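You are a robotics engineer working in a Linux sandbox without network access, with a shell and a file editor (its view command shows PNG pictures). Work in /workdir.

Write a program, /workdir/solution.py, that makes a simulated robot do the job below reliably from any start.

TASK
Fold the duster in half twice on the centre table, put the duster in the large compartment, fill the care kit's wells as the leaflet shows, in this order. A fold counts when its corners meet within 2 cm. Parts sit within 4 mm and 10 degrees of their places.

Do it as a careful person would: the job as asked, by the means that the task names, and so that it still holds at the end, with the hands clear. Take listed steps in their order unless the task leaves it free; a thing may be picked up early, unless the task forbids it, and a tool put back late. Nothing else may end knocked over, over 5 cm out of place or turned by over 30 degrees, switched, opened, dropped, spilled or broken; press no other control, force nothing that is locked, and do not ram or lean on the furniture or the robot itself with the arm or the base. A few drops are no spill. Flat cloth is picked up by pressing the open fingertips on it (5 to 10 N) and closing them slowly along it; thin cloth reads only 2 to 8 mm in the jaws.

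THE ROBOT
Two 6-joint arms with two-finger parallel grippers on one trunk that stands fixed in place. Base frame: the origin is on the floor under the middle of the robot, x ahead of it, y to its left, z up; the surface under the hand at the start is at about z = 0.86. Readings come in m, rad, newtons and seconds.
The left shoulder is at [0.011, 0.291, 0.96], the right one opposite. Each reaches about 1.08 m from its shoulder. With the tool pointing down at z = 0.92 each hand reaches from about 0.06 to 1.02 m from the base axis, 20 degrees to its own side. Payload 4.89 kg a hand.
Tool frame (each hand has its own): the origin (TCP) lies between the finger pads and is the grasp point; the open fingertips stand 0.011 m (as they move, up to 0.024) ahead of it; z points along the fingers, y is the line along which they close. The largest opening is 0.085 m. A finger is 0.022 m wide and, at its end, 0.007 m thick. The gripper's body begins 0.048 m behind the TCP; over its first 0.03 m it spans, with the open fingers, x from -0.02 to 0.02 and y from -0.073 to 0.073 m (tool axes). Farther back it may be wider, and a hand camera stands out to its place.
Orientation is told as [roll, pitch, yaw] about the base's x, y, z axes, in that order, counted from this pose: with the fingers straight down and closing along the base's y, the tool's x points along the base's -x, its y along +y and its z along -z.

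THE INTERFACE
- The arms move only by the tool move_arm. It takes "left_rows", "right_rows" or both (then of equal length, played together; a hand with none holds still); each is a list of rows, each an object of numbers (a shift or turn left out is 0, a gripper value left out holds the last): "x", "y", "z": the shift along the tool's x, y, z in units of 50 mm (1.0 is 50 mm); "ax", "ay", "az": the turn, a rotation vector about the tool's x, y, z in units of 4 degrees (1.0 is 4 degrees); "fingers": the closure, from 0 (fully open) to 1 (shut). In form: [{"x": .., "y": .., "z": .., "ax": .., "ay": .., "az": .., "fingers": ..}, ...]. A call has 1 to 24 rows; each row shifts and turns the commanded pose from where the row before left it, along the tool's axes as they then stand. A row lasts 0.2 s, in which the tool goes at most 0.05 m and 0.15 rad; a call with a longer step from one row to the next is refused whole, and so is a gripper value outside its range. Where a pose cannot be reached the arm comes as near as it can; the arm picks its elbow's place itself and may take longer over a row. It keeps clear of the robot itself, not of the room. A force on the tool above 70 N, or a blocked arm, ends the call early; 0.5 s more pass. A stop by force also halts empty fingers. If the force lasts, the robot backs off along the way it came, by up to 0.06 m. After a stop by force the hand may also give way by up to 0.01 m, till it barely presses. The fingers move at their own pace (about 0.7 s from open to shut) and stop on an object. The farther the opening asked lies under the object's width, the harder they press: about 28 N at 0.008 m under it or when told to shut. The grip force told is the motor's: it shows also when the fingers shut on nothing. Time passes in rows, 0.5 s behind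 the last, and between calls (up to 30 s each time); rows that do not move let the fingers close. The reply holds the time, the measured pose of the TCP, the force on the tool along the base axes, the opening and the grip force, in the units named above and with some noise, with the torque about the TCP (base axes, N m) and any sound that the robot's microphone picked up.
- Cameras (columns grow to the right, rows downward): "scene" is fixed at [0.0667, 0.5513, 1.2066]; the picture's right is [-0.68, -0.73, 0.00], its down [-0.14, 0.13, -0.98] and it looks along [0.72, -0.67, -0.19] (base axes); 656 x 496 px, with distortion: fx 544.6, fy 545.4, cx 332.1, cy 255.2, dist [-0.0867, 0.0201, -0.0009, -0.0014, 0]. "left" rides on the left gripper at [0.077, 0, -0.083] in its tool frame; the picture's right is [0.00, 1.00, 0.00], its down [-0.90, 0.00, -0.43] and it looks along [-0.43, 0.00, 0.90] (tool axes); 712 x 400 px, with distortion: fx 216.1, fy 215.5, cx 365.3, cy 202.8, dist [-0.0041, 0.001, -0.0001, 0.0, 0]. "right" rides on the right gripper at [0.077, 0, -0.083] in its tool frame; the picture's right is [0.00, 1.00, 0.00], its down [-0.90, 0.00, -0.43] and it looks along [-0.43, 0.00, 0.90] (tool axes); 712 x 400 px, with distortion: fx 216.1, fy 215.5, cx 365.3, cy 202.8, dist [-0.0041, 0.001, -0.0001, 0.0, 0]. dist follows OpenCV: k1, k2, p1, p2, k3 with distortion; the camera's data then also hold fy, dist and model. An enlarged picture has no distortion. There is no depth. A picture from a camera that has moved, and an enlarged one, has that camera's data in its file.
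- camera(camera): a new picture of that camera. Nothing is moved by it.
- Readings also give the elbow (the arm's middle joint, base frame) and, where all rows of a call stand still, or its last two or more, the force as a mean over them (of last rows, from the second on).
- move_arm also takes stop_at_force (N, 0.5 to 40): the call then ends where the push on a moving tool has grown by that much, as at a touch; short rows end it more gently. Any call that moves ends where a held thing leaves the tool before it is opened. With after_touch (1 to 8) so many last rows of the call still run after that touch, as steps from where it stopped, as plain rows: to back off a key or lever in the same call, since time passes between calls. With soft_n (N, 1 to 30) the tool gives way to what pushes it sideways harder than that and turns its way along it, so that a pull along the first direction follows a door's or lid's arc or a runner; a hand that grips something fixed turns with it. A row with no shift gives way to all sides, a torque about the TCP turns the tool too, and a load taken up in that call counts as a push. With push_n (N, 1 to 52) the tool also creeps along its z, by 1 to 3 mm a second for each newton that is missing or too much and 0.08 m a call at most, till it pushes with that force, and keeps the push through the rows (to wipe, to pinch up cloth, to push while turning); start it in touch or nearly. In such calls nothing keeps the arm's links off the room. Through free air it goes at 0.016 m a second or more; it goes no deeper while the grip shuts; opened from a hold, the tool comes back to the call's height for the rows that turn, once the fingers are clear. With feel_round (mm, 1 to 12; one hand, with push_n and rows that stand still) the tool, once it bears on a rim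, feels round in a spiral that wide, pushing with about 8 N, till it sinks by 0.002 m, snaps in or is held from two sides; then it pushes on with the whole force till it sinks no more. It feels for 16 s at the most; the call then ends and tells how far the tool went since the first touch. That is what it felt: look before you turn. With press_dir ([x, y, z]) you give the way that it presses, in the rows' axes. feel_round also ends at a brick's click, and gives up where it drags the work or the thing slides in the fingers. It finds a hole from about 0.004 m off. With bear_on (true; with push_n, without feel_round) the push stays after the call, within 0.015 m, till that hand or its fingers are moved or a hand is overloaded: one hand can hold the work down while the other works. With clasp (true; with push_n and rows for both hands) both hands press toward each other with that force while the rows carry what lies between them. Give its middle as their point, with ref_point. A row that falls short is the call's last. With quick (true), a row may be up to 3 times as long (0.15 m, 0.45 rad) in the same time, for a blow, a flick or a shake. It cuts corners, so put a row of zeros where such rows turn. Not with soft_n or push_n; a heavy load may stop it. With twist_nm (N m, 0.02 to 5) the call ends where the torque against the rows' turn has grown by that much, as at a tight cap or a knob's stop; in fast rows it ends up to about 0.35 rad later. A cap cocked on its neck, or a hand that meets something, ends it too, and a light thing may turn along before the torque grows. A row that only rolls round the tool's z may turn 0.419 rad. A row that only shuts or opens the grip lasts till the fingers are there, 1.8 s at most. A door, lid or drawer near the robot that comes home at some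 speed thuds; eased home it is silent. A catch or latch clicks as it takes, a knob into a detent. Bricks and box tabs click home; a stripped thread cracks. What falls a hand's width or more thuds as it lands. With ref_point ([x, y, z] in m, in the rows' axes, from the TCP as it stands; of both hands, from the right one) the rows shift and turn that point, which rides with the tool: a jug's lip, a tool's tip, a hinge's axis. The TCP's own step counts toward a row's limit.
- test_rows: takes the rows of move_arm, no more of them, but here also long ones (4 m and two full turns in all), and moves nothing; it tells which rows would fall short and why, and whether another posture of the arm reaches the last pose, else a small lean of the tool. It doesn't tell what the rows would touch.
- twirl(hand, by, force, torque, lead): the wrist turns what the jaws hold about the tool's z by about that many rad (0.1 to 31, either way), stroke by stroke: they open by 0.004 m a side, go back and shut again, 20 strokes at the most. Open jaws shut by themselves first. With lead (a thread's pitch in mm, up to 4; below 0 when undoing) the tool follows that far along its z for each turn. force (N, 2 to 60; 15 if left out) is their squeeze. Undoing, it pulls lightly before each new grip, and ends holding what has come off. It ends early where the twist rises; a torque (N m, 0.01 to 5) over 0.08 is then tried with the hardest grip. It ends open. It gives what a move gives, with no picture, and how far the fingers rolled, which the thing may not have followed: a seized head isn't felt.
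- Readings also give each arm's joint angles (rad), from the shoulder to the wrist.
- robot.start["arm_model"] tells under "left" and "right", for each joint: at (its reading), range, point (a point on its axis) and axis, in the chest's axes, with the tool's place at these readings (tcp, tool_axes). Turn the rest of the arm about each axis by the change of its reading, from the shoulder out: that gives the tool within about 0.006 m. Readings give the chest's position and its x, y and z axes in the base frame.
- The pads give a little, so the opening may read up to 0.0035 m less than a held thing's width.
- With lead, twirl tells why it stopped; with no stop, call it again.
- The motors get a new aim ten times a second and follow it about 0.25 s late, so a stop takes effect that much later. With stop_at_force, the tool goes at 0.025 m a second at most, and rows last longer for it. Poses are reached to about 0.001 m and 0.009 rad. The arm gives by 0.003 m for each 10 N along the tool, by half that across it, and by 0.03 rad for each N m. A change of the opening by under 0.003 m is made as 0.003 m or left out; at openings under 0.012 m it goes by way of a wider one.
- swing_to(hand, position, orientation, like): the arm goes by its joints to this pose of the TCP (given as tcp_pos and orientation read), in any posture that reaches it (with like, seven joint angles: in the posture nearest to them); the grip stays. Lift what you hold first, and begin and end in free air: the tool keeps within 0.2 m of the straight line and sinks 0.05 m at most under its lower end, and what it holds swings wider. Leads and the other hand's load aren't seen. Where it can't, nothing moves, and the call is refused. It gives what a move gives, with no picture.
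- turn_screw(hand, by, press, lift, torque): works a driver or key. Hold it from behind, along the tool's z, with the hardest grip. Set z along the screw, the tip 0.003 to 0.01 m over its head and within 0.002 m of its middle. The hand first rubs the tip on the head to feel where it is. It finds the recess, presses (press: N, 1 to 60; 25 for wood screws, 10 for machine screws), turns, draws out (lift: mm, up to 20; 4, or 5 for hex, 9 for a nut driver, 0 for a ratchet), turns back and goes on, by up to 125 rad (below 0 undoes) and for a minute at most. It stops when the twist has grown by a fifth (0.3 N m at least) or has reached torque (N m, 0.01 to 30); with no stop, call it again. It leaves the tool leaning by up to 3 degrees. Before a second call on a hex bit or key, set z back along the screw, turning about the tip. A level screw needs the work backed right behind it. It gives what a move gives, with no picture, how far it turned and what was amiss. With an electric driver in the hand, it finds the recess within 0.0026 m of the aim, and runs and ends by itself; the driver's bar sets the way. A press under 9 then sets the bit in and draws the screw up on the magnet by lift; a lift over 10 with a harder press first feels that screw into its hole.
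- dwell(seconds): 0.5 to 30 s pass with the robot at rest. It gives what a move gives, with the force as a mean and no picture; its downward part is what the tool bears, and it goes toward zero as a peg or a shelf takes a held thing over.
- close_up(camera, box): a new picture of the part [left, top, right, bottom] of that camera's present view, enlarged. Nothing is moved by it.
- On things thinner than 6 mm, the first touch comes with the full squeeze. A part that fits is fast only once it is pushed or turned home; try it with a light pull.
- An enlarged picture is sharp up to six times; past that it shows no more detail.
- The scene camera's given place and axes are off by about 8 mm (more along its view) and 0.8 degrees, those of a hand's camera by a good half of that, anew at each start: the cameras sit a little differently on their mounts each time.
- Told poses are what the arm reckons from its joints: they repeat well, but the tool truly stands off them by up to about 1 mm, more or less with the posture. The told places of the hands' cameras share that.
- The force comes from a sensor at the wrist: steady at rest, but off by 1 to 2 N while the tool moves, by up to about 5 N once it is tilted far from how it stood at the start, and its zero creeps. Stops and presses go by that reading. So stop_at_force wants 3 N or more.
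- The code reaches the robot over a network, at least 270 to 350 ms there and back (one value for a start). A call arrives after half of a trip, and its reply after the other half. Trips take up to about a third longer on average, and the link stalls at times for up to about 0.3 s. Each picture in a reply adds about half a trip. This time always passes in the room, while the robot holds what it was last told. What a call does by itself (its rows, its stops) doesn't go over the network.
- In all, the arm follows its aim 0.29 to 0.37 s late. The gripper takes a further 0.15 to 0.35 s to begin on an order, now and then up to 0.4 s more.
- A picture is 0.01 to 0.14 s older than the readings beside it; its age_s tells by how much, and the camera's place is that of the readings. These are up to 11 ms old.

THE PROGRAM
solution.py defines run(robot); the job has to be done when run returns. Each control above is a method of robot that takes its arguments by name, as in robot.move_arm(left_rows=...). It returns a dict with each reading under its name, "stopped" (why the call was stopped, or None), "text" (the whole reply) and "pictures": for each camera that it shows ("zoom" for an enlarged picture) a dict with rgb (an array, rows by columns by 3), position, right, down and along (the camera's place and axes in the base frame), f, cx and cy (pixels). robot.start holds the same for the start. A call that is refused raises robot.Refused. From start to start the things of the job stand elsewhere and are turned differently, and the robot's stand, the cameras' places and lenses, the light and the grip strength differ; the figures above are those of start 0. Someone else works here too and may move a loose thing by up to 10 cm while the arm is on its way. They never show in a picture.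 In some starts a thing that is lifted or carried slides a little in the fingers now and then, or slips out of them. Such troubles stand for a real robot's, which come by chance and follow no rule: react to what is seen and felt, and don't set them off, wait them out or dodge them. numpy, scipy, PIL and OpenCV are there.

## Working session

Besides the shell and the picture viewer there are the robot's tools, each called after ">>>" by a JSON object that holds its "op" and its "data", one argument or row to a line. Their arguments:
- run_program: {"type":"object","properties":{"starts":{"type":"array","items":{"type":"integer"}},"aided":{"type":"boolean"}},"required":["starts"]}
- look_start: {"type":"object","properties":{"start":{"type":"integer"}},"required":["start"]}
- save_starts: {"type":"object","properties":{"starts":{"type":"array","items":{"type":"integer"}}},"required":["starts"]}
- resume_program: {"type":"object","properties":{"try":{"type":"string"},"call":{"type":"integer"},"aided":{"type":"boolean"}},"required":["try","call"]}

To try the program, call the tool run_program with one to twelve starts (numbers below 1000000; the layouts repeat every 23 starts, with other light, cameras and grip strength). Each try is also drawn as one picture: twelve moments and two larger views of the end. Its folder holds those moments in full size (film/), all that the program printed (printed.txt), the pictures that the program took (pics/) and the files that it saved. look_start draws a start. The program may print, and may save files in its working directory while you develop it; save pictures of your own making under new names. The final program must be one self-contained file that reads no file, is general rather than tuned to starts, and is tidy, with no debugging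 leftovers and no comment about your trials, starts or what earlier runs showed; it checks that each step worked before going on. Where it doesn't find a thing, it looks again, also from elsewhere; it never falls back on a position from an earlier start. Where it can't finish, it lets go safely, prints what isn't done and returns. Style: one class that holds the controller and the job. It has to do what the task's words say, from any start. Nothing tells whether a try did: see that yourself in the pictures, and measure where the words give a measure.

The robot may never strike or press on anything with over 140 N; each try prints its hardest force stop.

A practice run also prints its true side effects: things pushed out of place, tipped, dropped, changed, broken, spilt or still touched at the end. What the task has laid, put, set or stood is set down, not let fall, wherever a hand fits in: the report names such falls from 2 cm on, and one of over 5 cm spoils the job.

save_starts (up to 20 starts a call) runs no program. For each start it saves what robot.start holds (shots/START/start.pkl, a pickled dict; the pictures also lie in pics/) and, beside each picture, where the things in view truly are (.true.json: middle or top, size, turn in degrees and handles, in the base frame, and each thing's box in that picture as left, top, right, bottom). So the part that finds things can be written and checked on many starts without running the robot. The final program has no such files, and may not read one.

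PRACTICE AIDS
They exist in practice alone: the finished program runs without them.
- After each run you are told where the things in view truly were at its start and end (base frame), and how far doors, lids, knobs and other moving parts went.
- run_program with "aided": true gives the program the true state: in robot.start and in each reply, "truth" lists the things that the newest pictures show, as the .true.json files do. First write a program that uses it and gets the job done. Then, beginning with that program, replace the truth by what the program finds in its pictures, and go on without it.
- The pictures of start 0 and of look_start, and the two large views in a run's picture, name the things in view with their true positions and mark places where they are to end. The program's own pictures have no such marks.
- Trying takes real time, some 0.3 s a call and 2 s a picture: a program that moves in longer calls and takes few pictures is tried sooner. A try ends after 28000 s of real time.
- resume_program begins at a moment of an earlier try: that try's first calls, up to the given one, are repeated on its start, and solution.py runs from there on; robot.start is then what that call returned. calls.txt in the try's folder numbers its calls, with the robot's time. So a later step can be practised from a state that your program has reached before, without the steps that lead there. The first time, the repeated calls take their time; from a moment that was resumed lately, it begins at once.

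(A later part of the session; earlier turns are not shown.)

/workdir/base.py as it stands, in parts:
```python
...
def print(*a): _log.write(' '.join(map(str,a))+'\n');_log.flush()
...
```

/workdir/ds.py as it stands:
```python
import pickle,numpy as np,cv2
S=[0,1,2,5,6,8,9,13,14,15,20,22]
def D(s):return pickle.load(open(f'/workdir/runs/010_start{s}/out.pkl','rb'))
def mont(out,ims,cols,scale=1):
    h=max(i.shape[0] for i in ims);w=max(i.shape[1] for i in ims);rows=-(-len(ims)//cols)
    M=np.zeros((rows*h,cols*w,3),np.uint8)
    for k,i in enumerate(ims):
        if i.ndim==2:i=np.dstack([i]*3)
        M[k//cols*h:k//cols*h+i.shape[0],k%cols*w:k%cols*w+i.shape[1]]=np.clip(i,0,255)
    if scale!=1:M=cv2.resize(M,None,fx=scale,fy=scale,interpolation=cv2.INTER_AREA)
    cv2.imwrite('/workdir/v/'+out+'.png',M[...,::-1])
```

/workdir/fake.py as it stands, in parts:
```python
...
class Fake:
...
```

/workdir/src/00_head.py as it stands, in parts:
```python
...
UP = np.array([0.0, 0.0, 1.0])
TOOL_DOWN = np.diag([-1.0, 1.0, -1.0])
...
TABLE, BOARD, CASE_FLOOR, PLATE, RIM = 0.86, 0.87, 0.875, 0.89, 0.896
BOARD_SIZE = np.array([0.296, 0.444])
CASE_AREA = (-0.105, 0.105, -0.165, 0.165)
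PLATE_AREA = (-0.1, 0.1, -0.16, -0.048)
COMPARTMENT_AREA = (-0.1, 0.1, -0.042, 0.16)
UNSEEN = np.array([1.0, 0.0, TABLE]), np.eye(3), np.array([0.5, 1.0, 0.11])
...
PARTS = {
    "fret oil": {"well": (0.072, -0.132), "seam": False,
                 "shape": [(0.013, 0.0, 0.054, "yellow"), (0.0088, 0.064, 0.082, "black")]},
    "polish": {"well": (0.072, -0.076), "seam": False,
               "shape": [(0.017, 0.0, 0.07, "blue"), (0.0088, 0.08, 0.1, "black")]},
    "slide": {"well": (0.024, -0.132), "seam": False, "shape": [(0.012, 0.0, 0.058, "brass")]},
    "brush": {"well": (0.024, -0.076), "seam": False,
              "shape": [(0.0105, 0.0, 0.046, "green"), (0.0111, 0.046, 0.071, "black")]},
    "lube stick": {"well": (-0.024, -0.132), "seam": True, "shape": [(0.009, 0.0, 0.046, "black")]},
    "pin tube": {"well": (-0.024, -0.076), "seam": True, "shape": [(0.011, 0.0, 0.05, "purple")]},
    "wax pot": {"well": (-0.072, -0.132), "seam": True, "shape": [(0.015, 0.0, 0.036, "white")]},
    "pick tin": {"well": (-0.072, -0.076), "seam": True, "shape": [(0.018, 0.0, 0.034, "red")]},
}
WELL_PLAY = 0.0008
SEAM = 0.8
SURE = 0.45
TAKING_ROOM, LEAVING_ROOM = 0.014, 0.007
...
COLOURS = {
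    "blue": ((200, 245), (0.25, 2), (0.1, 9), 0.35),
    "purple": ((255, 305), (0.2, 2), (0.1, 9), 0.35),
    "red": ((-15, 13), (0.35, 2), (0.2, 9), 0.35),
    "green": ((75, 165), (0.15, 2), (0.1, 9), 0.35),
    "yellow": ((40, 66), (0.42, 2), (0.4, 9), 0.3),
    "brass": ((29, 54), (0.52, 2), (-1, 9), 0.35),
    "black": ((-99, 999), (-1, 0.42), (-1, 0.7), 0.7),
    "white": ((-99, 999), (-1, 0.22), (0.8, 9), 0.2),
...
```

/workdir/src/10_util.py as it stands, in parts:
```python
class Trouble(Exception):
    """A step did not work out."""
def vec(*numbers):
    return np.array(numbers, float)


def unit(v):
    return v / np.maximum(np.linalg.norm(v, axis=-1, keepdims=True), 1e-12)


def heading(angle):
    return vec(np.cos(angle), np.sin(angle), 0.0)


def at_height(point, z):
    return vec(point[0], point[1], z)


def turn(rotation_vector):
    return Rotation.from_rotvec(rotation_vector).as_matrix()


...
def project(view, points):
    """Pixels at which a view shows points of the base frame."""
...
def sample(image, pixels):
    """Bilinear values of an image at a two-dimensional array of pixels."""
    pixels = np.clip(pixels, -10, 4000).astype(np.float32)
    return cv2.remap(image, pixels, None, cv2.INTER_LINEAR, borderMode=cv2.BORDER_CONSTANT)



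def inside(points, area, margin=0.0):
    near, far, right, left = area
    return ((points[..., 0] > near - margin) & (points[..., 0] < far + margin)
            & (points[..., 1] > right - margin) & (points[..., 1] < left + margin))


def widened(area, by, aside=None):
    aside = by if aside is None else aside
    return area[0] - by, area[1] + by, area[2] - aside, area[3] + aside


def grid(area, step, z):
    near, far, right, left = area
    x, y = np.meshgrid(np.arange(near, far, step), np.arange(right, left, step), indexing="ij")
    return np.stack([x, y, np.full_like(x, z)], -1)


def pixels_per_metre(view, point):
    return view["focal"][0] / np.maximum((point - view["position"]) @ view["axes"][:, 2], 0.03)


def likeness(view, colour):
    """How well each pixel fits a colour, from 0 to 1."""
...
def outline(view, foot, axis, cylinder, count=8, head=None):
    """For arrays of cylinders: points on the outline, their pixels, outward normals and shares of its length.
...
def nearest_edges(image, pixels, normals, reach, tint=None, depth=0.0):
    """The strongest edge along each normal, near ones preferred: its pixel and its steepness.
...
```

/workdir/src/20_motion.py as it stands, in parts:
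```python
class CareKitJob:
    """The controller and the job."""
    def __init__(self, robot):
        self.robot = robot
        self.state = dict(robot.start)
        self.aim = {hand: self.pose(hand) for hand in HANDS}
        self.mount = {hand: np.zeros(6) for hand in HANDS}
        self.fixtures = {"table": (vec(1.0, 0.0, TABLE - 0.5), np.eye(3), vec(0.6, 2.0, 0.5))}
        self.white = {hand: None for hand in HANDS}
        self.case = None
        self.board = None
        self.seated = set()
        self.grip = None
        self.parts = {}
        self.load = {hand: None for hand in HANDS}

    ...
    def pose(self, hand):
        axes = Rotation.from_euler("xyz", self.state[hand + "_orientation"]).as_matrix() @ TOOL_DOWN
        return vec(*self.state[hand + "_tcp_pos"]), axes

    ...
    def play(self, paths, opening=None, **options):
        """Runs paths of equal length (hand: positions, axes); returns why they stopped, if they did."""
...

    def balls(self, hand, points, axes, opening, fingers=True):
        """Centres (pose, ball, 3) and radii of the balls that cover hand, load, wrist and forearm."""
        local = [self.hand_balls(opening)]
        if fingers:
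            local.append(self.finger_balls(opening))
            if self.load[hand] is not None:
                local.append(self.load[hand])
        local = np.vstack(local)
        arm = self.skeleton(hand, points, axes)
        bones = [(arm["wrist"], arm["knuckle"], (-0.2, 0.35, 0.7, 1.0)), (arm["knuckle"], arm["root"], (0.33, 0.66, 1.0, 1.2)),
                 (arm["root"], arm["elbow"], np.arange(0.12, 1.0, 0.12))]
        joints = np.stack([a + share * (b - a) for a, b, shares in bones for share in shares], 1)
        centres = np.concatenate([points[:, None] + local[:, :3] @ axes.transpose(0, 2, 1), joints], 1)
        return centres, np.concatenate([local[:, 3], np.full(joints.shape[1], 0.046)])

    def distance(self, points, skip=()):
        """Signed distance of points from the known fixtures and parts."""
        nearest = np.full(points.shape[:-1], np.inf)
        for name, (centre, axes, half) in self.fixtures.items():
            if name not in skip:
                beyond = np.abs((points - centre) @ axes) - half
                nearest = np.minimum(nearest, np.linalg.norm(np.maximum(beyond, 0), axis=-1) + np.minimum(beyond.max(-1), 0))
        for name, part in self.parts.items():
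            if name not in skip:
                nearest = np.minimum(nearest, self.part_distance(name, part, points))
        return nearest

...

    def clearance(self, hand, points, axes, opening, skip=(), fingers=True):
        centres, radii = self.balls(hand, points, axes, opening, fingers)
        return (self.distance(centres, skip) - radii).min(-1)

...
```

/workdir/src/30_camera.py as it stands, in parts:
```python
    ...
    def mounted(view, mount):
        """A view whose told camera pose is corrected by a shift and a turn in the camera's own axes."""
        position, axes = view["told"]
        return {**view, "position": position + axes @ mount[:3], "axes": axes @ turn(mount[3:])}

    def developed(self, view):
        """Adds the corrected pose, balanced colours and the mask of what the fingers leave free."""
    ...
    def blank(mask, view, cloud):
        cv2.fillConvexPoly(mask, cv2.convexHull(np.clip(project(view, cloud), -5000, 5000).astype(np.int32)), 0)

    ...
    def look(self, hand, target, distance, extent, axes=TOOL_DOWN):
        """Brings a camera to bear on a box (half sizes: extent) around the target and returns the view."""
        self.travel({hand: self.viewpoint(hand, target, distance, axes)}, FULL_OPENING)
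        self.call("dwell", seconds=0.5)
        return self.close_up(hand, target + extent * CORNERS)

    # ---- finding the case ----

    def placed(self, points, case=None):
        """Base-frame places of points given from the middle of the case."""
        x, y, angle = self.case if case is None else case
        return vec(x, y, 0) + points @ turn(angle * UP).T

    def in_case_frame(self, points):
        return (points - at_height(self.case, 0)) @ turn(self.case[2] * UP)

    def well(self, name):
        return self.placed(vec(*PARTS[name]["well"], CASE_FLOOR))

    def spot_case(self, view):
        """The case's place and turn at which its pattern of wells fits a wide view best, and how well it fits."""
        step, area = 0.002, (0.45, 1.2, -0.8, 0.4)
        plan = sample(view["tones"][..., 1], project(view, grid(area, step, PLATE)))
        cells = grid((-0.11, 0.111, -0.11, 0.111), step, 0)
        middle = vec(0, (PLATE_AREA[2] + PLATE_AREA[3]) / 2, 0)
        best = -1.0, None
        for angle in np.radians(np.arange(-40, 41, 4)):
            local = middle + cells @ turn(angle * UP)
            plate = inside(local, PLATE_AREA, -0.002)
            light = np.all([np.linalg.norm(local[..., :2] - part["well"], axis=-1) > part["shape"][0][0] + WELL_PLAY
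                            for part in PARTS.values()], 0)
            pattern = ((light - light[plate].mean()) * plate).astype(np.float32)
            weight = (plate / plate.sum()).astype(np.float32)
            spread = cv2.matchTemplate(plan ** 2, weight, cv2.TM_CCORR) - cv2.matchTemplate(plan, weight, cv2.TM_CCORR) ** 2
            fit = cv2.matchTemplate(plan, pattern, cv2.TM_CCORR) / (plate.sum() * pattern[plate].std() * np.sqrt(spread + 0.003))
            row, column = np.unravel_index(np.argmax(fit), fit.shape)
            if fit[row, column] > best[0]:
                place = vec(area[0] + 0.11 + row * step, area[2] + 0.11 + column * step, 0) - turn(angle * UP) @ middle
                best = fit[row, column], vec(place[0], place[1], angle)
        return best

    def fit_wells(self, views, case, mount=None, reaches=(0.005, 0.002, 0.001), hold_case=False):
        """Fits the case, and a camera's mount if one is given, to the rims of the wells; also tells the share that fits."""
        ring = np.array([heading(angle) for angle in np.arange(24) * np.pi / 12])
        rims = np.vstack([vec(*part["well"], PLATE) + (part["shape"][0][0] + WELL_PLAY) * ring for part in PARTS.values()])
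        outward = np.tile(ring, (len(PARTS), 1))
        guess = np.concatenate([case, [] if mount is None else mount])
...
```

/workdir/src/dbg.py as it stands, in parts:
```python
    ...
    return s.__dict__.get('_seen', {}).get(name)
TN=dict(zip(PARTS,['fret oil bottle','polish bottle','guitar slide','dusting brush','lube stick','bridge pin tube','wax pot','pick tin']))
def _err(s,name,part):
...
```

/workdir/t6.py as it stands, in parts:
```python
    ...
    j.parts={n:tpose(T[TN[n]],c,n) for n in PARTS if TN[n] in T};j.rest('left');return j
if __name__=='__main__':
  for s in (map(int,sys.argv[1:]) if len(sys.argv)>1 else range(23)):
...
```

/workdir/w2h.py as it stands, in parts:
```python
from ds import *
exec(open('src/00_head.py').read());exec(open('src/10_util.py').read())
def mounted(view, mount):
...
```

View /workdir/v/a.png

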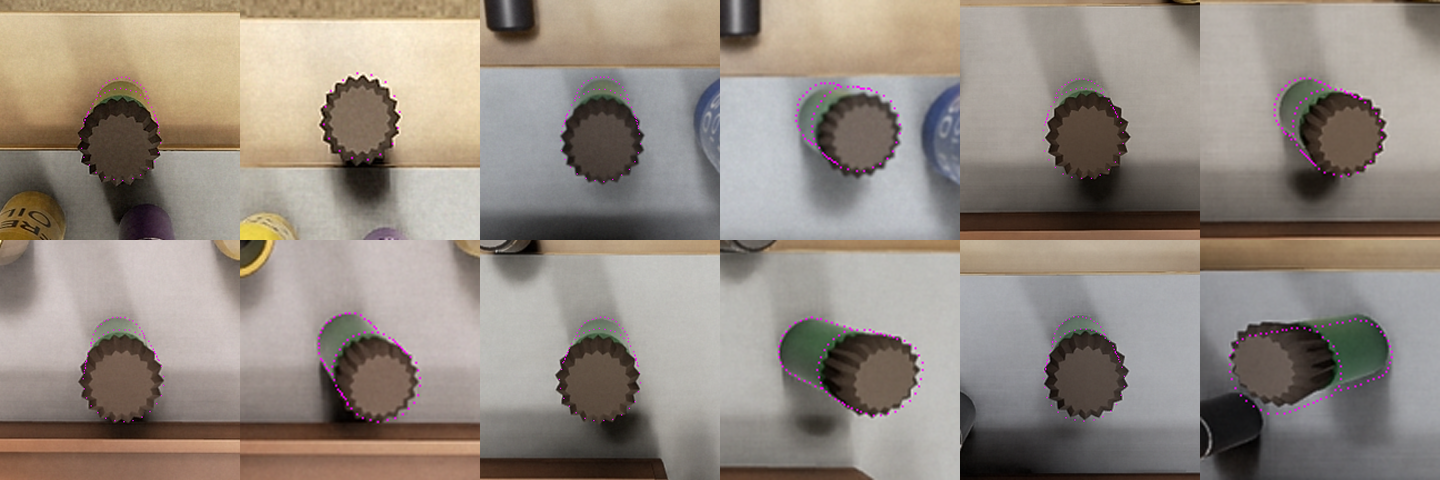

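```bash
cd /workdir; cp -r src src_v1; python3 - <<'E'
import re
def sub(f,a,b,n=1):
    s=open(f).read();assert a in s,(f,a[:60]);open(f,'w').write(s.replace(a,b,n))
H='src/00_head.py'
sub(H,'(0.0111, 0.046, 0.071, "black")','(0.0113, 0.046, 0.0715, "bristle")')
sub(H,'''    "black": ((-99''','''    "bristle": ((10, 44), (0.12, 0.55), (-1, 0.78), 0.5),
    "black": ((-99''')
sub(H,'SURE = 0.45','SURE, LIKELY = 0.45, 0.22')
U='src/10_util.py'
sub(U,'''

def inside(points''','''
def box_distance(points, box):
    """Signed distance of points from a box (centre, axes, half sizes)."""
    centre, axes, half = box
    beyond = np.abs((points - centre) @ axes) - half
    return np.linalg.norm(np.maximum(beyond, 0), axis=-1) + np.minimum(beyond.max(-1), 0)


def placed(frame, points):
    """Base-frame places of points given in a level frame (x, y, turn)."""
    return at_height(frame, 0) + points @ turn(frame[2] * UP).T


def in_frame(frame, points):
    return (points - at_height(frame, 0)) @ turn(frame[2] * UP)


def box_on(frame, area, bottom, top):
    near, far, right, left = area
    return (placed(frame, vec(near + far, right + left, bottom + top) / 2), turn(frame[2] * UP),
            vec(far - near, left - right, top - bottom) / 2)


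def freedom(axis, rise=1e-5, lean=1e-4):
    """The shifts and turns, as rows of their likely size, by which a resting part may be off its supposed pose."""
    if axis[2] > 0.99:
        return np.diag([0.02, 0.02, rise]), lean * np.eye(3)[:2]
    tipping = unit(np.cross(axis, UP))
    return np.diag([0.02, 0.02, rise]), np.array([lean * tipping, 0.15 * np.cross(axis, tipping)])


def inside(points''')
M='src/20_motion.py'
sub(M,'''self.fixtures = {"table": (vec(1.0, 0.0, TABLE - 0.5), np.eye(3), vec(0.6, 2.0, 0.5))}''','''self.fixtures = {"table": [(vec(1.0, 0.0, TABLE - 0.5), np.eye(3), vec(0.6, 2.0, 0.5))]}''')
sub(M,'''        self.board = None
''','''        self.bench = None
        self.board = None
        self.lining = 0.0
''')
sub(M,'''        for name, (centre, axes, half) in self.fixtures.items():
            if name not in skip:
                beyond = np.abs((points - centre) @ axes) - half
                nearest = np.minimum(nearest, np.linalg.norm(np.maximum(beyond, 0), axis=-1) + np.minimum(beyond.max(-1), 0))
''','''        for name, (solid, *hollows) in self.fixtures.items():
            if name not in skip:
                gaps = [box_distance(points, solid)] + [-box_distance(points, hollow) for hollow in hollows]
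                nearest = np.minimum(nearest, np.max(gaps, 0))
''')
sub(M,'''    def balls(self, hand, points, axes, opening, fingers=True):''','''    def balls(self, hand, points, axes, opening, fingers=True, loaded=True):''')
sub(M,'''            if self.load[hand] is not None:''','''            if loaded and self.load[hand] is not None:''')
sub(M,'''    def clearance(self, hand, points, axes, opening, skip=(), fingers=True):
        centres, radii = self.balls(hand, points, axes, opening, fingers)''','''    def clearance(self, hand, points, axes, opening, skip=(), loaded=True):
        centres, radii = self.balls(hand, points, axes, opening, loaded=loaded)''')
s=open('src/30_camera.py').read()
head=s[:s.index('    # ---- finding the case ----')]
open('src/30_camera.py','w').write(head+'''    # ---- finding the case ----

    def well(self, name):
        return placed(self.case, vec(*PARTS[name]["well"], CASE_FLOOR))

    def plate_middle(self):
        return placed(self.case, vec(0, (PLATE_AREA[2] + PLATE_AREA[3]) / 2, PLATE))

    def spot_case(self, view):
        """How well the case's dark rim and free wells can be matched in a wide view, and its place and turn there."""
        step, area, half = 0.002, (0.35, 1.3, -0.9, 0.5), 0.23
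        pixels = project(view, grid(area, step, RIM - 0.003))
        plan, shown = sample(view["tones"][..., 1], pixels), sample(view["free"], pixels) > 0.99
        plan[~shown] = plan[shown].mean()
        cells = grid((-half, half + step / 2, -half, half + step / 2), step, 0)
        best = -1.0, None
        for angle in np.radians(np.arange(-42, 43, 3)):
            local = cells @ turn(angle * UP)
            dark = inside(local, CASE_AREA) & ~inside(local, PLATE_AREA)
            used = inside(local, CASE_AREA, 0.012) & ~inside(local, COMPARTMENT_AREA)
            for name, part in PARTS.items():
                well = np.linalg.norm(local[..., :2] - part["well"], axis=-1) < part["shape"][0][0] + WELL_PLAY
                dark, used = dark | well, used & ~(well & (name in self.seated))
            pattern = ((dark[used].mean() - dark) * used).astype(np.float32)
            weight = (used / used.sum()).astype(np.float32)
            spread = cv2.matchTemplate(plan ** 2, weight, cv2.TM_CCORR) - cv2.matchTemplate(plan, weight, cv2.TM_CCORR) ** 2
            fit = cv2.matchTemplate(plan, pattern, cv2.TM_CCORR) / (used.sum() * pattern[used].std() * np.sqrt(spread + 0.003))
            row, column = np.unravel_index(np.argmax(fit), fit.shape)
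            if fit[row, column] > best[0]:
                best = fit[row, column], vec(area[0] + half + row * step, area[2] + half + column * step, angle)
        return best

    def plate_edges(self, eye):
        """Points on the free wells' rims and the plate's border as seen from an eye, the ways onto the plate, and weights."""
        ring = np.array([heading(angle) for angle in np.arange(32) * np.pi / 16])
        pieces = [(vec(*part["well"], PLATE) + (part["shape"][0][0] + WELL_PLAY) * ring, ring, np.ones(len(ring)))
                  for name, part in PARTS.items() if name not in self.seated]
        near, far, right, left = PLATE_AREA
        corners = np.array([(near, right, PLATE), (far, right, PLATE), (far, left, PLATE), (near, left, PLATE)])
        for start, end in zip(corners, np.roll(corners, -1, 0)):
            inward = np.cross(UP, unit(end - start))
            line = np.linspace(start, end, 22)[1:-1] + (RIM - PLATE) * UP * ((eye - start) @ inward < 0)
            pieces.append((line, np.tile(inward, (len(line), 1)), np.full(len(line), 0.25)))
        return [np.concatenate(column) for column in zip(*pieces)]

    def fit_case(self, views, case, mount=None, reaches=(0.005, 0.002, 0.001), play=0.1):
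        """Fits the case, and a camera's mount if one is given, to the plate's edges; also tells the share that fits."""
        guess = np.concatenate([case, [] if mount is None else mount])
        doubt = vec(play, play, 6 * play, *[0.015] * 3, *[0.025] * 3)[:len(guess)]

        def shown(view, values, points):
            return project(view if mount is None else self.mounted(view, values[3:]), placed(values, points))

        def misses(values):
            return np.concatenate([weights * np.sum((shown(view, values, points) - edges) * normals, -1)
                                   for view, points, edges, normals, weights in seen] + [(values - guess) / doubt])

        values, masks = guess, [self.unhidden(view) for view in views]
        for reach in reaches:
            seen, count = [], 0
            for view, mask in zip(views, masks):
                points, inward, weights = self.plate_edges(in_frame(values, view["position"]))
                pixels = shown(view, values, points)
                normals = unit(shown(view, values, points + 1e-4 * np.cross(inward, UP)) - pixels)[:, ::-1] * vec(-1, 1)
                normals *= np.sign(np.sum(normals * (shown(view, values, points + 1e-4 * inward) - pixels), -1))[:, None]
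                span = max(2.0, reach * pixels_per_metre(view, placed(values, points.mean(0))))
                edges, steepness = nearest_edges(view["tones"][..., 1], pixels, normals, span)
                visible = sample(mask, pixels[None])[0] > 0.99
                good = visible & (steepness > 0.015)
                seen.append((view, points[good], edges[good], normals[good], weights[good]))
                count += visible.sum()
            values = least_squares(misses, values, loss="cauchy", f_scale=0.7, x_scale=0.001).x
        gaps = misses(values)[:-len(guess)] / np.concatenate([weights for *_, weights in seen])
        return values, np.sum(np.abs(gaps) < 2.0) / max(count, 16)

    def set_case(self, case):
        """Takes a new pose of the case, and of the parts that sit in it."""
        self.case = case
        self.fixtures["case"] = [box_on(case, CASE_AREA, TABLE, RIM), box_on(case, PLATE_AREA, PLATE, 2.0),
                                 box_on(case, COMPARTMENT_AREA, CASE_FLOOR + self.lining, 2.0)]
        for name in self.seated:
            self.parts[name] = {"foot": self.well(name), "axis": UP, "mark": 1.0}

    def balance(self, view):
        """Takes the grey board's colour beside the case as that camera's white."""
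        local = grid(widened(CASE_AREA, 0.045), 0.004, BOARD)
        pixels = project(view, placed(self.case, local[~inside(local, CASE_AREA, 0.015) & (local[..., 0] < 0)]))[None]
        self.white[view["hand"]] = np.median(sample(view["rgb"], pixels)[sample(view["free"], pixels) > 0.99], 0)

    def find_board(self, view):
        step = 0.002
        self.bench = self.case
        cells = grid(widened(CASE_AREA, 0.2), step, BOARD)
        grey = np.clip(2 - sample(view["hsv"][..., 1], project(view, placed(self.bench, cells))) / 0.07, -1, 1)
        grey[inside(cells, CASE_AREA, 0.02)] = 0
        cover = ndimage.uniform_filter(grey, np.round(BOARD_SIZE / step).astype(int), mode="constant", cval=-1)
        x, y, _ = cells.reshape(-1, 3)[np.argmax(cover + 2 * inside(cells, (0, 0, 0, 0), 0.06))] - step / 2
        self.board = widened((x, x, y, y), *BOARD_SIZE / 2)
        self.fixtures["board"] = [box_on(self.bench, self.board, TABLE, BOARD)]

    def look_for_case(self):
        """Finds the case from high above and returns the view that shows it."""
        last = [] if self.case is None else [self.case + vec(-0.03, 0, 0)]
        for place in last + [(0.76, -0.2), (0.85, 0.0), (0.8, -0.45)]:
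            wide = self.look("right", at_height(place, TABLE), 0.45, vec(0.25, 0.4 if last else 0.5, 0))
            fit, case = self.spot_case(wide)
            if fit > 0.45:
                self.set_case(self.fit_case([wide], case)[0])
                return wide
        raise Trouble("the care kit was not found")

    def find_case(self):
        """Finds the case and its board, and with its wells finds how the right hand's camera is mounted."""
        self.fixtures["unseen"] = [UNSEEN]
        wide = self.look_for_case()
        views = [self.look("right", self.plate_middle(), distance, vec(0.11, 0.07, 0),
                           turn(vec(roll, pitch, 0)) @ turn(yaw * UP) @ TOOL_DOWN)
                 for yaw, pitch, roll, distance in ((1.4, 0, 0.3, 0.25), (0.6, 0.35, -0.25, 0.33), (0, -0.35, 0, 0.23),
                                                    (-1.4, 0, -0.3, 0.25), (0, 0.15, 0, 0.23))]
        values, fit = self.fit_case(views, self.case, np.zeros(6), (0.007, 0.003, 0.001, 0.001))
        if fit < 0.6:
            raise Trouble("the wells could not be measured")
        self.mount["right"] = values[3:]
        self.set_case(values[:3])
        self.balance(self.developed(wide))
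        self.find_board(self.developed(wide))

    def support(self, points, margin=0.0):
        """The height of the surface under points."""
        local = in_frame(self.case, points)
        return np.select([inside(local, PLATE_AREA), inside(local, CASE_AREA),
                          inside(in_frame(self.bench, points), self.board, margin)],
                         [PLATE, CASE_FLOOR + self.lining, BOARD], TABLE)

    # ---- finding the parts ----

    @staticmethod
    def length(name):
        return PARTS[name]["shape"][-1][2]

    def middle(self, name):
        return self.parts[name]["foot"] + self.parts[name]["axis"] * self.length(name) / 2

    def unhidden(self, view, name=None):
        """The mask of the pixels that neither the fingers nor the parts (but for the named one) cover."""
        mask = view["free"].copy()
        distances = {other: np.linalg.norm(self.middle(other) - view["position"]) for other in self.parts}
        for other, part in self.parts.items():
            if other != name and part["mark"] > 0 and distances[other] < distances.get(name, 9) + 0.01:
                for radius, low, high, _ in PARTS[other]["shape"]:
                    low = PLATE - CASE_FLOOR if other in self.seated and low == 0 else low - 0.001
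                    self.blank(mask, view, outline(view, part["foot"][None], part["axis"][None],
                                                   (radius + 0.001, low, high + 0.001))[0][0])
        return mask

    def outlines(self, name, view, foot, axis, count=8):
        """The colour and the outline of each of a part's cylinders; what is sunk into the plate has no share."""
        shape = PARTS[name]["shape"]
        for index, cylinder in enumerate(shape):
            points, pixels, normals, share = outline(view, foot, axis, cylinder, count, *shape[index + 1:])
            sunk = (points[..., 2] < PLATE - 0.002) & inside(in_frame(self.case, foot), PLATE_AREA)[:, None]
            yield cylinder[3], points, pixels, normals, share * ~sunk

    def evidence(self, name, views, masks, foot, axis, gap):
        """For arrays of poses: how well the visible outline shows the part's colour against another, and how much is visible."""
        total = seen = 0.0
        for view, mask in zip(views, masks):
            span = (gap * pixels_per_metre(view, foot + axis * self.length(name) / 2))[:, None, None]
            for index, (colour, _, pixels, normals, share) in enumerate(self.outlines(name, view, foot, axis)):
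                within, without = pixels - span * normals, pixels + span * normals
                step = np.linalg.norm(sample(view["tones"], within) - sample(view["tones"], without), axis=-1)
                share = (0.4 if index and colour == "black" else 1.0) * share * sample(mask, within)
                tint = sample(likeness(view, colour), within)
                total += np.sum(share * tint * np.minimum(step / COLOURS[colour][3], 1), -1)
                seen += share.sum(-1)
        return total / np.maximum(seen, 0.6), seen

    def fit_part(self, name, views, foot, axis, play, masks=None):
        """Moves a part's rough pose within its play (shifts, turns) till its outline lies on edges; marks it from 0 to 1.

        Each picture may shift a little as well, as the arm's readings are not exact.
        """
        masks = masks or [self.unhidden(view, name) for view in views]
        half = self.length(name) / 2
        start = foot + half * axis
        scales = [pixels_per_metre(view, start) for view in views]
        values = np.zeros(5 + 2 * len(views))

        def posed(values):
            shifted = [{**view, "centre": view["centre"] + 0.0007 * scale * shift}
                       for view, scale, shift in zip(views, scales, values[5:].reshape(-1, 2))]
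            return start + values[:3] @ play[0], turn(values[3:5] @ play[1]), shifted

        def gaps(values):
            centre, turned, shifted = posed(values)
            return np.concatenate([np.sum((project(shifted[index], centre + local @ turned.T) - edges) * normals, -1) / scales[index]
                                   for index, local, edges, normals in seen])

        for reach in (0.005, 0.003, 0.002, 0.001):
            centre, turned, shifted = posed(values)
            seen, columns = [], []
            for index, (view, mask, scale) in enumerate(zip(shifted, masks, scales)):
                for colour, (points,), (pixels,), (normals,), (share,) in self.outlines(
                        name, view, (centre - half * turned @ axis)[None], (turned @ axis)[None], 16):
                    rough = 0.0007 * (colour == "bristle")
                    edges, steepness = nearest_edges(view["tones"], pixels, normals, max(1.5, (reach + rough) * scale),
                                                     likeness(view, colour), 0.0012 * scale)
                    tint = sample(likeness(view, colour), (edges - 0.0012 * scale * normals)[None])[0]
                    seen.append((index, (points - centre) @ turned, edges, normals))
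                    columns.append([share * (sample(mask, pixels[None])[0] > 0.99), 0 * share + rough,
                                    np.minimum(steepness / (0.2 * COLOURS[colour][3]), 1) * (0.5 + 0.5 * tint)])
            shares, roughness, trusts = np.hstack(columns)
            for _ in range(3):
                now = gaps(values)
                slopes = np.stack([gaps(values + 1e-3 * step) - now for step in np.eye(len(values))], 1) / 1e-3
                weights = shares * trusts / (1 + (now / (0.3 * reach + roughness)) ** 2) / 0.0001 ** 2
                values = values - np.linalg.solve(slopes.T * weights @ slopes + np.eye(len(values)),
                                                  slopes.T * weights @ now + values)
        centre, turned, shifted = posed(values)
        foot, axis = centre - half * turned @ axis, turned @ axis
        fitting = np.sum(shares * trusts * (np.abs(gaps(values)) < 0.0007 + roughness)) / max(shares.sum(), 0.6)
        shown, visible = self.evidence(name, shifted, masks, foot[None], axis[None], 0.0015)
        return {"foot": foot, "axis": axis, "mark": np.sqrt(shown[0] * fitting), "visible": visible[0]}

    def best_fits(self, name, views, masks, foot, axis, play, count):
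        """Fits the most promising few of many rough poses."""
        marks = self.evidence(name, views, masks, foot, axis, 0.0025)[0]
        for _ in range(count):
            best = np.argmax(marks)
            if marks[best] > 0.15:
                yield self.fit_part(name, views, foot[best], axis[best], play(axis[best]), masks)
            marks[(np.linalg.norm(foot - foot[best], axis=1) < 0.012) & (axis @ axis[best] > 0.95)] = 0

    def search(self, name, views, places, askew):
        """The best pose of a part with its middle near any of the given places: standing, lying or, if asked, askew."""
        radius, _, body, colour = PARTS[name]["shape"][0]
        half = self.length(name) / 2
        masks = [self.unhidden(view, name) for view in views]
        floor = places + (self.support(places) - places[:, 2])[:, None] * UP
        lures = []
        for view, mask in zip(views, masks):
            busy = np.linalg.norm(cv2.morphologyEx(view["tones"], cv2.MORPH_GRADIENT, np.ones((3, 3))), axis=-1)
            lure = (likeness(view, colour) * mask * (0.1 + np.minimum(2 * busy / COLOURS[colour][3], 1) ** 2)).astype(np.float32)
            size = radius * view["focal"][0] / max(view["position"][2] - PLATE, 0.1)
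            lures.append(cv2.GaussianBlur(lure, (0, 0), size) - 0.7 * cv2.GaussianBlur(lure, (0, 0), 2.5 * size))

        def tilted(tilt, count, around=2 * np.pi):
            return [np.cos(tilt) * UP + np.sin(tilt) * heading(angle) for angle in np.arange(count) * around / count]

        ends = len(PARTS[name]["shape"])
        postures = [([UP] + tilted(0.38, 4 if half < radius else 0), half, 700), (tilted(np.pi / 2, 10 * ends, np.pi * ends), radius, 700)]
        if askew:
            postures += [(tilted(tilt, 14), body / 2 * np.cos(tilt) + radius * np.sin(tilt) - 0.005, 300) for tilt in (0.4, 0.8, 1.2)]
        found = []
        for axes, rise, count in postures:
            middles = floor + rise * UP
            lure = np.max([sample(image, project(view, middles)[:, None])[:, 0] for view, image in zip(views, lures)], 0)
            middles = middles[np.argsort(-lure)[:count]]
            axis = np.repeat(axes, len(middles), 0)
            foot = np.tile(middles, (len(axes), 1)) - axis * (half if rise == half else body / 2)
            found += self.best_fits(name, views, masks, foot, axis, lambda rough: freedom(rough, 0.01 if askew else 0.003, 0.15),
                                    4 if count > 300 else 2)
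        return max(found, key=lambda part: part["mark"], default={"mark": 0.0})

    def top_first(self, name, views, part):
        """Turns a lying part's pose end for end if its seam, or else its place beside the board, says so."""
        foot, axis, length = part["foot"], part["axis"], self.length(name)
        if len(PARTS[name]["shape"]) > 1:
            return part
        vote = 10 * axis[2] if abs(axis[2]) > 0.5 else 0.02 * np.sign(axis @ (foot - at_height(self.bench, foot[2])))
        for view in views if PARTS[name]["seam"] and abs(axis[2]) <= 0.5 else ():
            near = unit(np.cross(axis, np.cross(view["position"] - foot, axis)))
            band = PARTS[name]["shape"][0][0] * turn(np.linspace(-0.9, 0.9, 15)[:, None] * axis) @ near
            for sign, height in ((1, SEAM * length), (-1, (1 - SEAM) * length)):
                pixels = project(view, foot + (height + np.arange(-0.0035, 0.0036, 0.00025))[:, None, None] * axis + band)
                if sample(view["free"], pixels).min() > 0.99:
                    tones = sample(view["tones"], pixels)
                    line = np.median(np.linalg.norm(2 * tones[5:-5] - tones[:-10] - tones[10:], axis=-1), 1)
                    vote += sign * line.max()
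        return part if vote > 0 else {**part, "foot": foot + length * axis, "axis": -axis}

    def levelled(self, name, views, part):
        """A fitted pose made exact if the part plainly stands or lies on a level surface, else None."""
        radius, _, body, _ = PARTS[name]["shape"][0]
        foot, axis = part["foot"], part["axis"]
        under = self.support(foot + np.outer([0.005, body - 0.005], axis))
        if axis[2] > np.cos(0.2):
            top = foot + axis * self.length(name)
            foot, axis = at_height(top, self.support(top, radius / 2)), UP
        elif abs(axis[2]) < 0.3 and under[0] == under[1]:
            foot, axis = at_height(foot, under[0] + radius), unit(at_height(axis, 0))
        else:
            return None
        level = self.fit_part(name, views, foot, axis, freedom(axis))
        in_case = inside(in_frame(self.case, foot), CASE_AREA, 0.01)
        return level if level["mark"] > part["mark"] - 0.15 and not in_case else None

    def inspect(self, name):
        """Measures a part that lies askew, or in the case, from close by and from three sides."""
        views = [self.look("right", self.middle(name), 0.21, self.length(name) / 2 + 0.025, turn(lean) @ turn(yaw * UP) @ TOOL_DOWN)
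                 for yaw, lean in ((1.2, vec(0.3, 0, 0)), (0, vec(0, -0.3, 0)), (-1.2, vec(-0.3, 0, 0)))]
        known = self.parts[name]
        places = at_height(self.middle(name), 0) + grid(widened((0, 0, 0, 0), 0.025), 0.002, 0).reshape(-1, 3)
        fits = [self.fit_part(name, views, known["foot"], known["axis"], freedom(known["axis"], 0.02, 0.3)),
                self.search(name, views, places, True)]
        self.parts[name] = self.top_first(name, views, max(fits, key=lambda part: part["mark"]))

    def sits(self, name, views):
        """Whether views show a part standing in its well."""
        part = self.fit_part(name, views, self.well(name), UP, freedom(UP, lean=0.15 if len(views) > 1 else 1e-4))
        log("sits", name, len(views), part["mark"], part["visible"], (part["foot"] - self.well(name)) * 1000, part["axis"][2])
        top = part["foot"] + self.length(name) * (part["axis"] - UP)
        return part["mark"] > (LIKELY if name in self.seated else SURE) and np.linalg.norm(top - self.well(name)) < 0.0045

    def check_case(self):
        """Finds the case anew and sees which parts sit in their wells; returns the views of the plate."""
        self.look_for_case()
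        views = [self.look("right", self.plate_middle() + 0.02 * UP, 0.28, vec(0.13, 0.1, 0.02), turn(vec(roll, 0.1, 0)) @ TOOL_DOWN)
                 for roll in (0.4, -0.4)]
        self.set_case(self.fit_case(views, self.case)[0])
        self.seated = {name for name in PARTS if self.sits(name, views)}
        self.set_case(self.case)
        return views

    def survey(self):
        """Looks for all parts: in front of the case first, then farther round for those that are missing."""
        self.fixtures["unseen"] = [UNSEEN]
        views = self.check_case() if self.parts else []
        wanted = sorted(set(PARTS) - self.seated, key=lambda name: list(COLOURS).index(PARTS[name]["shape"][0][3]))
        for name in set(wanted) & set(self.parts):
            self.parts[name]["mark"] = 0.0
        near, _, right, left = self.board
        for x, ys in ((near + 0.05, (right + 0.03, (right + left) / 2, left)), (near + 0.2, (left, 0, right - 0.05)),
                      (near + 0.12, (right - 0.12, -0.1, 0.1, left + 0.15))):
            missing = [name for name in wanted if self.parts.get(name, {"mark": 0})["mark"] < SURE]
            if not missing:
                break
            views += [self.look("right", placed(self.bench, vec(x, y, PLATE)), 0.31, vec(0.12, 0.19, 0)) for y in ys]
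            places = placed(self.bench, grid((near - 0.06, x + 0.13, min(ys) - 0.18, max(ys) + 0.16), 0.004, 0).reshape(-1, 3))
            for name in missing:
                known = self.parts.pop(name, None)
                part = self.search(name, views, places, len(views) > 5)
                log("search", name, len(views), part["mark"], self.err(name, part) if part["mark"] else "")
                if part["mark"] > 0.7 * SURE:
                    part = self.top_first(name, views, part)
                    self.parts[name] = self.levelled(name, views, part) or {**part, "askew": True}
                elif known:
                    self.parts[name] = known
        for name in wanted:
            if self.parts.get(name, {}).pop("askew", False):
                self.inspect(name)
                log("inspected", name, self.parts[name]["mark"], self.err(name, self.parts[name]))
        del self.fixtures["unseen"]

''')
E
cat > t1.py <<'E'
import sys,time
def log(*a):pass
exec(''.join(open('src/'+f+'.py').read() for f in('00_head','10_util','20_motion','30_camera')))
from ds import *
import fake
TN=dict(zip(PARTS,['fret oil bottle','polish bottle','guitar slide','dusting brush','lube stick','bridge pin tube','wax pot','pick tin']))
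def tpose(t,c,n):
    m=vec(*t['centre']);h=CareKitJob.length(n)
    if t['tilt']<5:a=UP
    else:
        a=heading(np.radians(t['yaw']+90))
        rel=m-c;out=vec(0,1,0) if rel[1]>.17 else vec(0,-1,0) if (rel[1]<-.3 and abs(a[1])>.7) else vec(-1,0,0)
        if t['tilt']<60:a=np.cos(np.radians(t['tilt']))*UP+np.sin(np.radians(t['tilt']))*out
        else:a=a*np.sign(a@out)
    return m,a
def setup(s):
    d=D(s);j=CareKitJob(fake.Fake(s));v=j.developed(d['first']);q,case=j.spot_case(v)
    vals,f0=j.fit_case([v],case)
    vals,f=j.fit_case([j.developed(d['cal%d'%k]) for k in range(5)],vals,np.zeros(6),(0.007,0.003,0.001,0.001));j.set_case(vals[:3]);j.mount['right']=vals[3:];j.balance(j.developed(v));j.find_board(j.developed(v))
    return d,j,(q,f0,f)
if __name__=='__main__':
  for s in (map(int,sys.argv[1:]) if len(sys.argv)>1 else S):
    t0=time.time();d,j,q=setup(s);o=[]
    V=[j.developed(d[k]) for k in('sv0','sv1','sv2')];places=placed(j.case,grid((-.25,0.0,-.36,.36),0.004,0).reshape(-1,3))
    for n in sorted(PARTS,key=lambda n:list(COLOURS).index(PARTS[n]['shape'][0][3])):
        p=j.search(n,V,places,False)
        if p['mark']==0:o.append(n[:4]+' NONE');continue
        m,a=tpose(d['T'][TN[n]],d['c'],n)
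        fl=j.search(n,V,places[np.linalg.norm((places-m)[:,:2],axis=1)>0.06],True)['mark']
        j.parts[n]=p=j.top_first(n,V,p);e=np.linalg.norm(j.middle(n)-m)*1000;an=np.degrees(np.arccos(min(1,a@p['axis'])))
        o.append('%s %.0f>%.0f %.0f/%.0f%s'%(n[:4],p['mark']*100,fl*100,e,an,'!!' if e>5 or an>10 else ''))
    print(s,np.round(q,2),np.round((j.case-(d['c']+vec(0,-.0592,-.875)))*1000,1),'%.0fs'%(time.time()-t0),' | '.join(o))
E
(python3 t1.py 0 1 2 5 6 8 > tmp/o1 2>&1 & python3 t1.py 9 13 14 15 20 22 > tmp/o2 2>&1; wait); cat tmp/o1 tmp/o2
```

```text
0 [0.71 0.97 0.98] [ 0.1 -0.2  6.5] 22s poli 75>31 1/0 | pin  62>0 3/2 | pick 89>0 2/3 | brus 70>33 2/1 | fret 70>28 1/0 | slid 80>31 1/1 | lube 57>55 1/1 | wax  96>45 2/1
1 [0.68 0.97 0.95] [ 1.4  0.4 -5.7] 22s poli 70>21 1/0 | pin  85>0 2/1 | pick 86>0 1/4 | brus 55>32 5/1!! | fret 71>40 3/7 | slid 60>21 2/1 | lube 61>86 1/1 | wax  88>51 2/3
2 [0.66 1.   0.98] [ 0.3  1.4 -1.8] 21s poli 74>22 1/0 | pin  81>0 1/1 | pick 72>0 3/3 | brus 61>32 4/1 | fret 73>24 1/0 | slid 70>31 2/2 | lube 66>53 3/0 | wax  90>43 2/3
5 [0.66 1.   0.97] [ 0.4 -0.5 -5.7] 21s poli 67>21 1/0 | pin  82>0 1/1 | pick 86>0 1/2 | brus 60>26 4/1 | fret 72>36 1/0 | slid 48>30 2/0 | lube 86>50 2/1 | wax  94>45 2/2
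6 [0.72 1.   0.96] [ 0.  -0.7  2.4] 21s poli 63>20 5/8!! | pin  81>0 1/1 | pick 80>0 1/0 | brus 61>32 4/0 | fret 60>20 1/1 | slid 75>24 1/1 | lube 60>50 1/1 | wax  86>59 1/1
8 [0.7  1.   0.97] [  0.6   0.5 -11.9] 22s poli 66>24 1/0 | pin  86>0 1/1 | pick 58>0 4/2 | brus 63>36 4/1 | fret 82>32 1/1 | slid 61>20 2/1 | lube 85>64 1/1 | wax  88>43 3/1
9 [0.64 1.   0.97] [-1.7  1.  16.8] 22s poli 61>24 4/4 | pin  81>15 3/2 | pick 78>0 2/1 | brus 64>30 5/1 | fret 69>27 1/0 | slid 67>28 3/1 | lube 54>39 2/1 | wax  89>52 3/2
13 [0.69 1.   0.97] [  0.4   0.9 -11.2] 22s poli 57>29 3/9 | pin  60>0 1/0 | pick 89>0 2/1 | brus 60>30 4/1 | fret 68>21 1/0 | slid 58>38 1/0 | lube 61>38 2/1 | wax  58>47 5/3
14 [0.72 1.   0.97] [-0.4 -0.5  5.4] 22s poli 74>23 2/0 | pin  78>0 1/1 | pick 84>0 2/4 | brus 59>34 3/6 | fret 59>26 4/3 | slid 60>34 2/0 | lube 83>47 1/1 | wax  63>48 2/1
15 [0.7  0.99 0.95] [  2.    0.3 -13.7] 21s poli 54>20 4/7 | pin  82>0 1/1 | pick 81>0 1/3 | brus 55>34 4/3 | fret 59>22 3/0 | slid 56>38 2/1 | lube 64>33 4/3 | wax  98>64 1/3
20 [0.66 1.   0.98] [ 0.4 -1.  -1.2] 22s poli 76>28 2/0 | pin  87>0 2/1 | pick 84>0 1/0 | brus 57>36 4/1 | fret 71>25 3/0 | slid 78>26 2/0 | lube 57>61 2/3 | wax  85>48 2/1
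22 [0.75 1.   0.97] [ 0.7 -1.1 -6. ] 22s poli 71>34 2/0 | pin  70>0 1/1 | pick 83>0 2/4 | brus 80>38 6/4!! | fret 76>19 1/0 | slid 57>32 3/2 | lube 68>41 1/2 | wax  57>43 3/5
```

```bash
cd /workdir; cat > tmp/b.py <<'E'
from t1 import *
ims=[]
def crop(j,n,v,p,size=160):
    m=p['foot']+p['axis']*j.length(n)/2;r=int(0.045*pixels_per_metre(v,m));c=project(v,m).astype(int)
    if not(0<c[0]<712 and 0<c[1]<398):return np.zeros((size,size,3),np.uint8)
    k=size/(2*r);im=cv2.copyMakeBorder(np.ascontiguousarray(v['rgb']),400,400,400,400,0);im=cv2.resize(im[400+c[1]-r:400+c[1]+r,400+c[0]-r:400+c[0]+r],(size,size),interpolation=cv2.INTER_CUBIC)
    for col,pts,pix,nn,sh in j.outlines(n,v,p['foot'][None],p['axis'][None],12):
        for q,w in zip(pix[0],sh[0]):
            if w>0:cv2.circle(im,tuple(np.round((q-c+r+.5)*k-.5).astype(int).tolist()),0,(255,0,255),-1)
    return im
if __name__=='__main__':
  for s in (0,1,8,20,6,15):
    d,j,q=setup(s);V=[j.developed(d[k]) for k in('sv0','sv1','sv2')];places=placed(j.case,grid((-.25,0.0,-.36,.36),0.004,0).reshape(-1,3))
    for n in PARTS:
        m,a=tpose(d['T'][TN[n]],d['c'],n);j.parts[n]={'foot':m-a*j.length(n)/2,'axis':a,'mark':1}
    for n in('lube stick','wax pot'):
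        t=j.parts.pop(n);m=t['foot'];p=j.search(n,V,places[np.linalg.norm((places-m)[:,:2],axis=1)>0.06],True);j.parts[n]=t
        print(s,n,round(p['mark'],2),round(p['visible'],2),np.round(p['foot'],3),np.round(p['axis'],2));ims+=[crop(j,n,v,p) for v in V]
  mont('a',ims,6)
E
PYTHONPATH=.:$PYTHONPATH python3 tmp/b.py
```

```text
0 lube stick 0.54 1.03 [ 0.602 -0.186  0.865] [-0.45 -0.04  0.89]
0 wax pot 0.43 1.67 [ 0.613 -0.34   0.885] [ 0.01  0.99 -0.1 ]
1 lube stick 0.84 0.73 [ 0.758 -0.256  0.867] [-0.42 -0.22  0.88]
1 wax pot 0.53 1.13 [ 0.718 -0.062  0.87 ] [0.94 0.01 0.33]
8 lube stick 0.73 0.82 [ 0.657 -0.051  0.871] [-0.25 -0.32  0.91]
8 wax pot 0.43 1.64 [0.719 0.016 0.887] [ 1.   -0.01 -0.02]
20 lube stick 0.74 0.79 [ 0.659 -0.134  0.869] [-0.35 -0.21  0.91]
20 wax pot 0.49 1.76 [ 0.612 -0.079  0.884] [ 0.    0.99 -0.16]
6 lube stick 0.5 1.01 [ 0.654 -0.074  0.869] [-0.43  0.14  0.89]
6 wax pot 0.57 0.65 [ 0.729 -0.034  0.886] [ 1.    0.   -0.02]
15 lube stick 0.39 0.88 [ 0.591 -0.035  0.86 ] [-0.03  0.13  0.99]
15 wax pot 0.7 0.61 [ 0.729 -0.035  0.886] [ 1.   -0.03  0.03]
```

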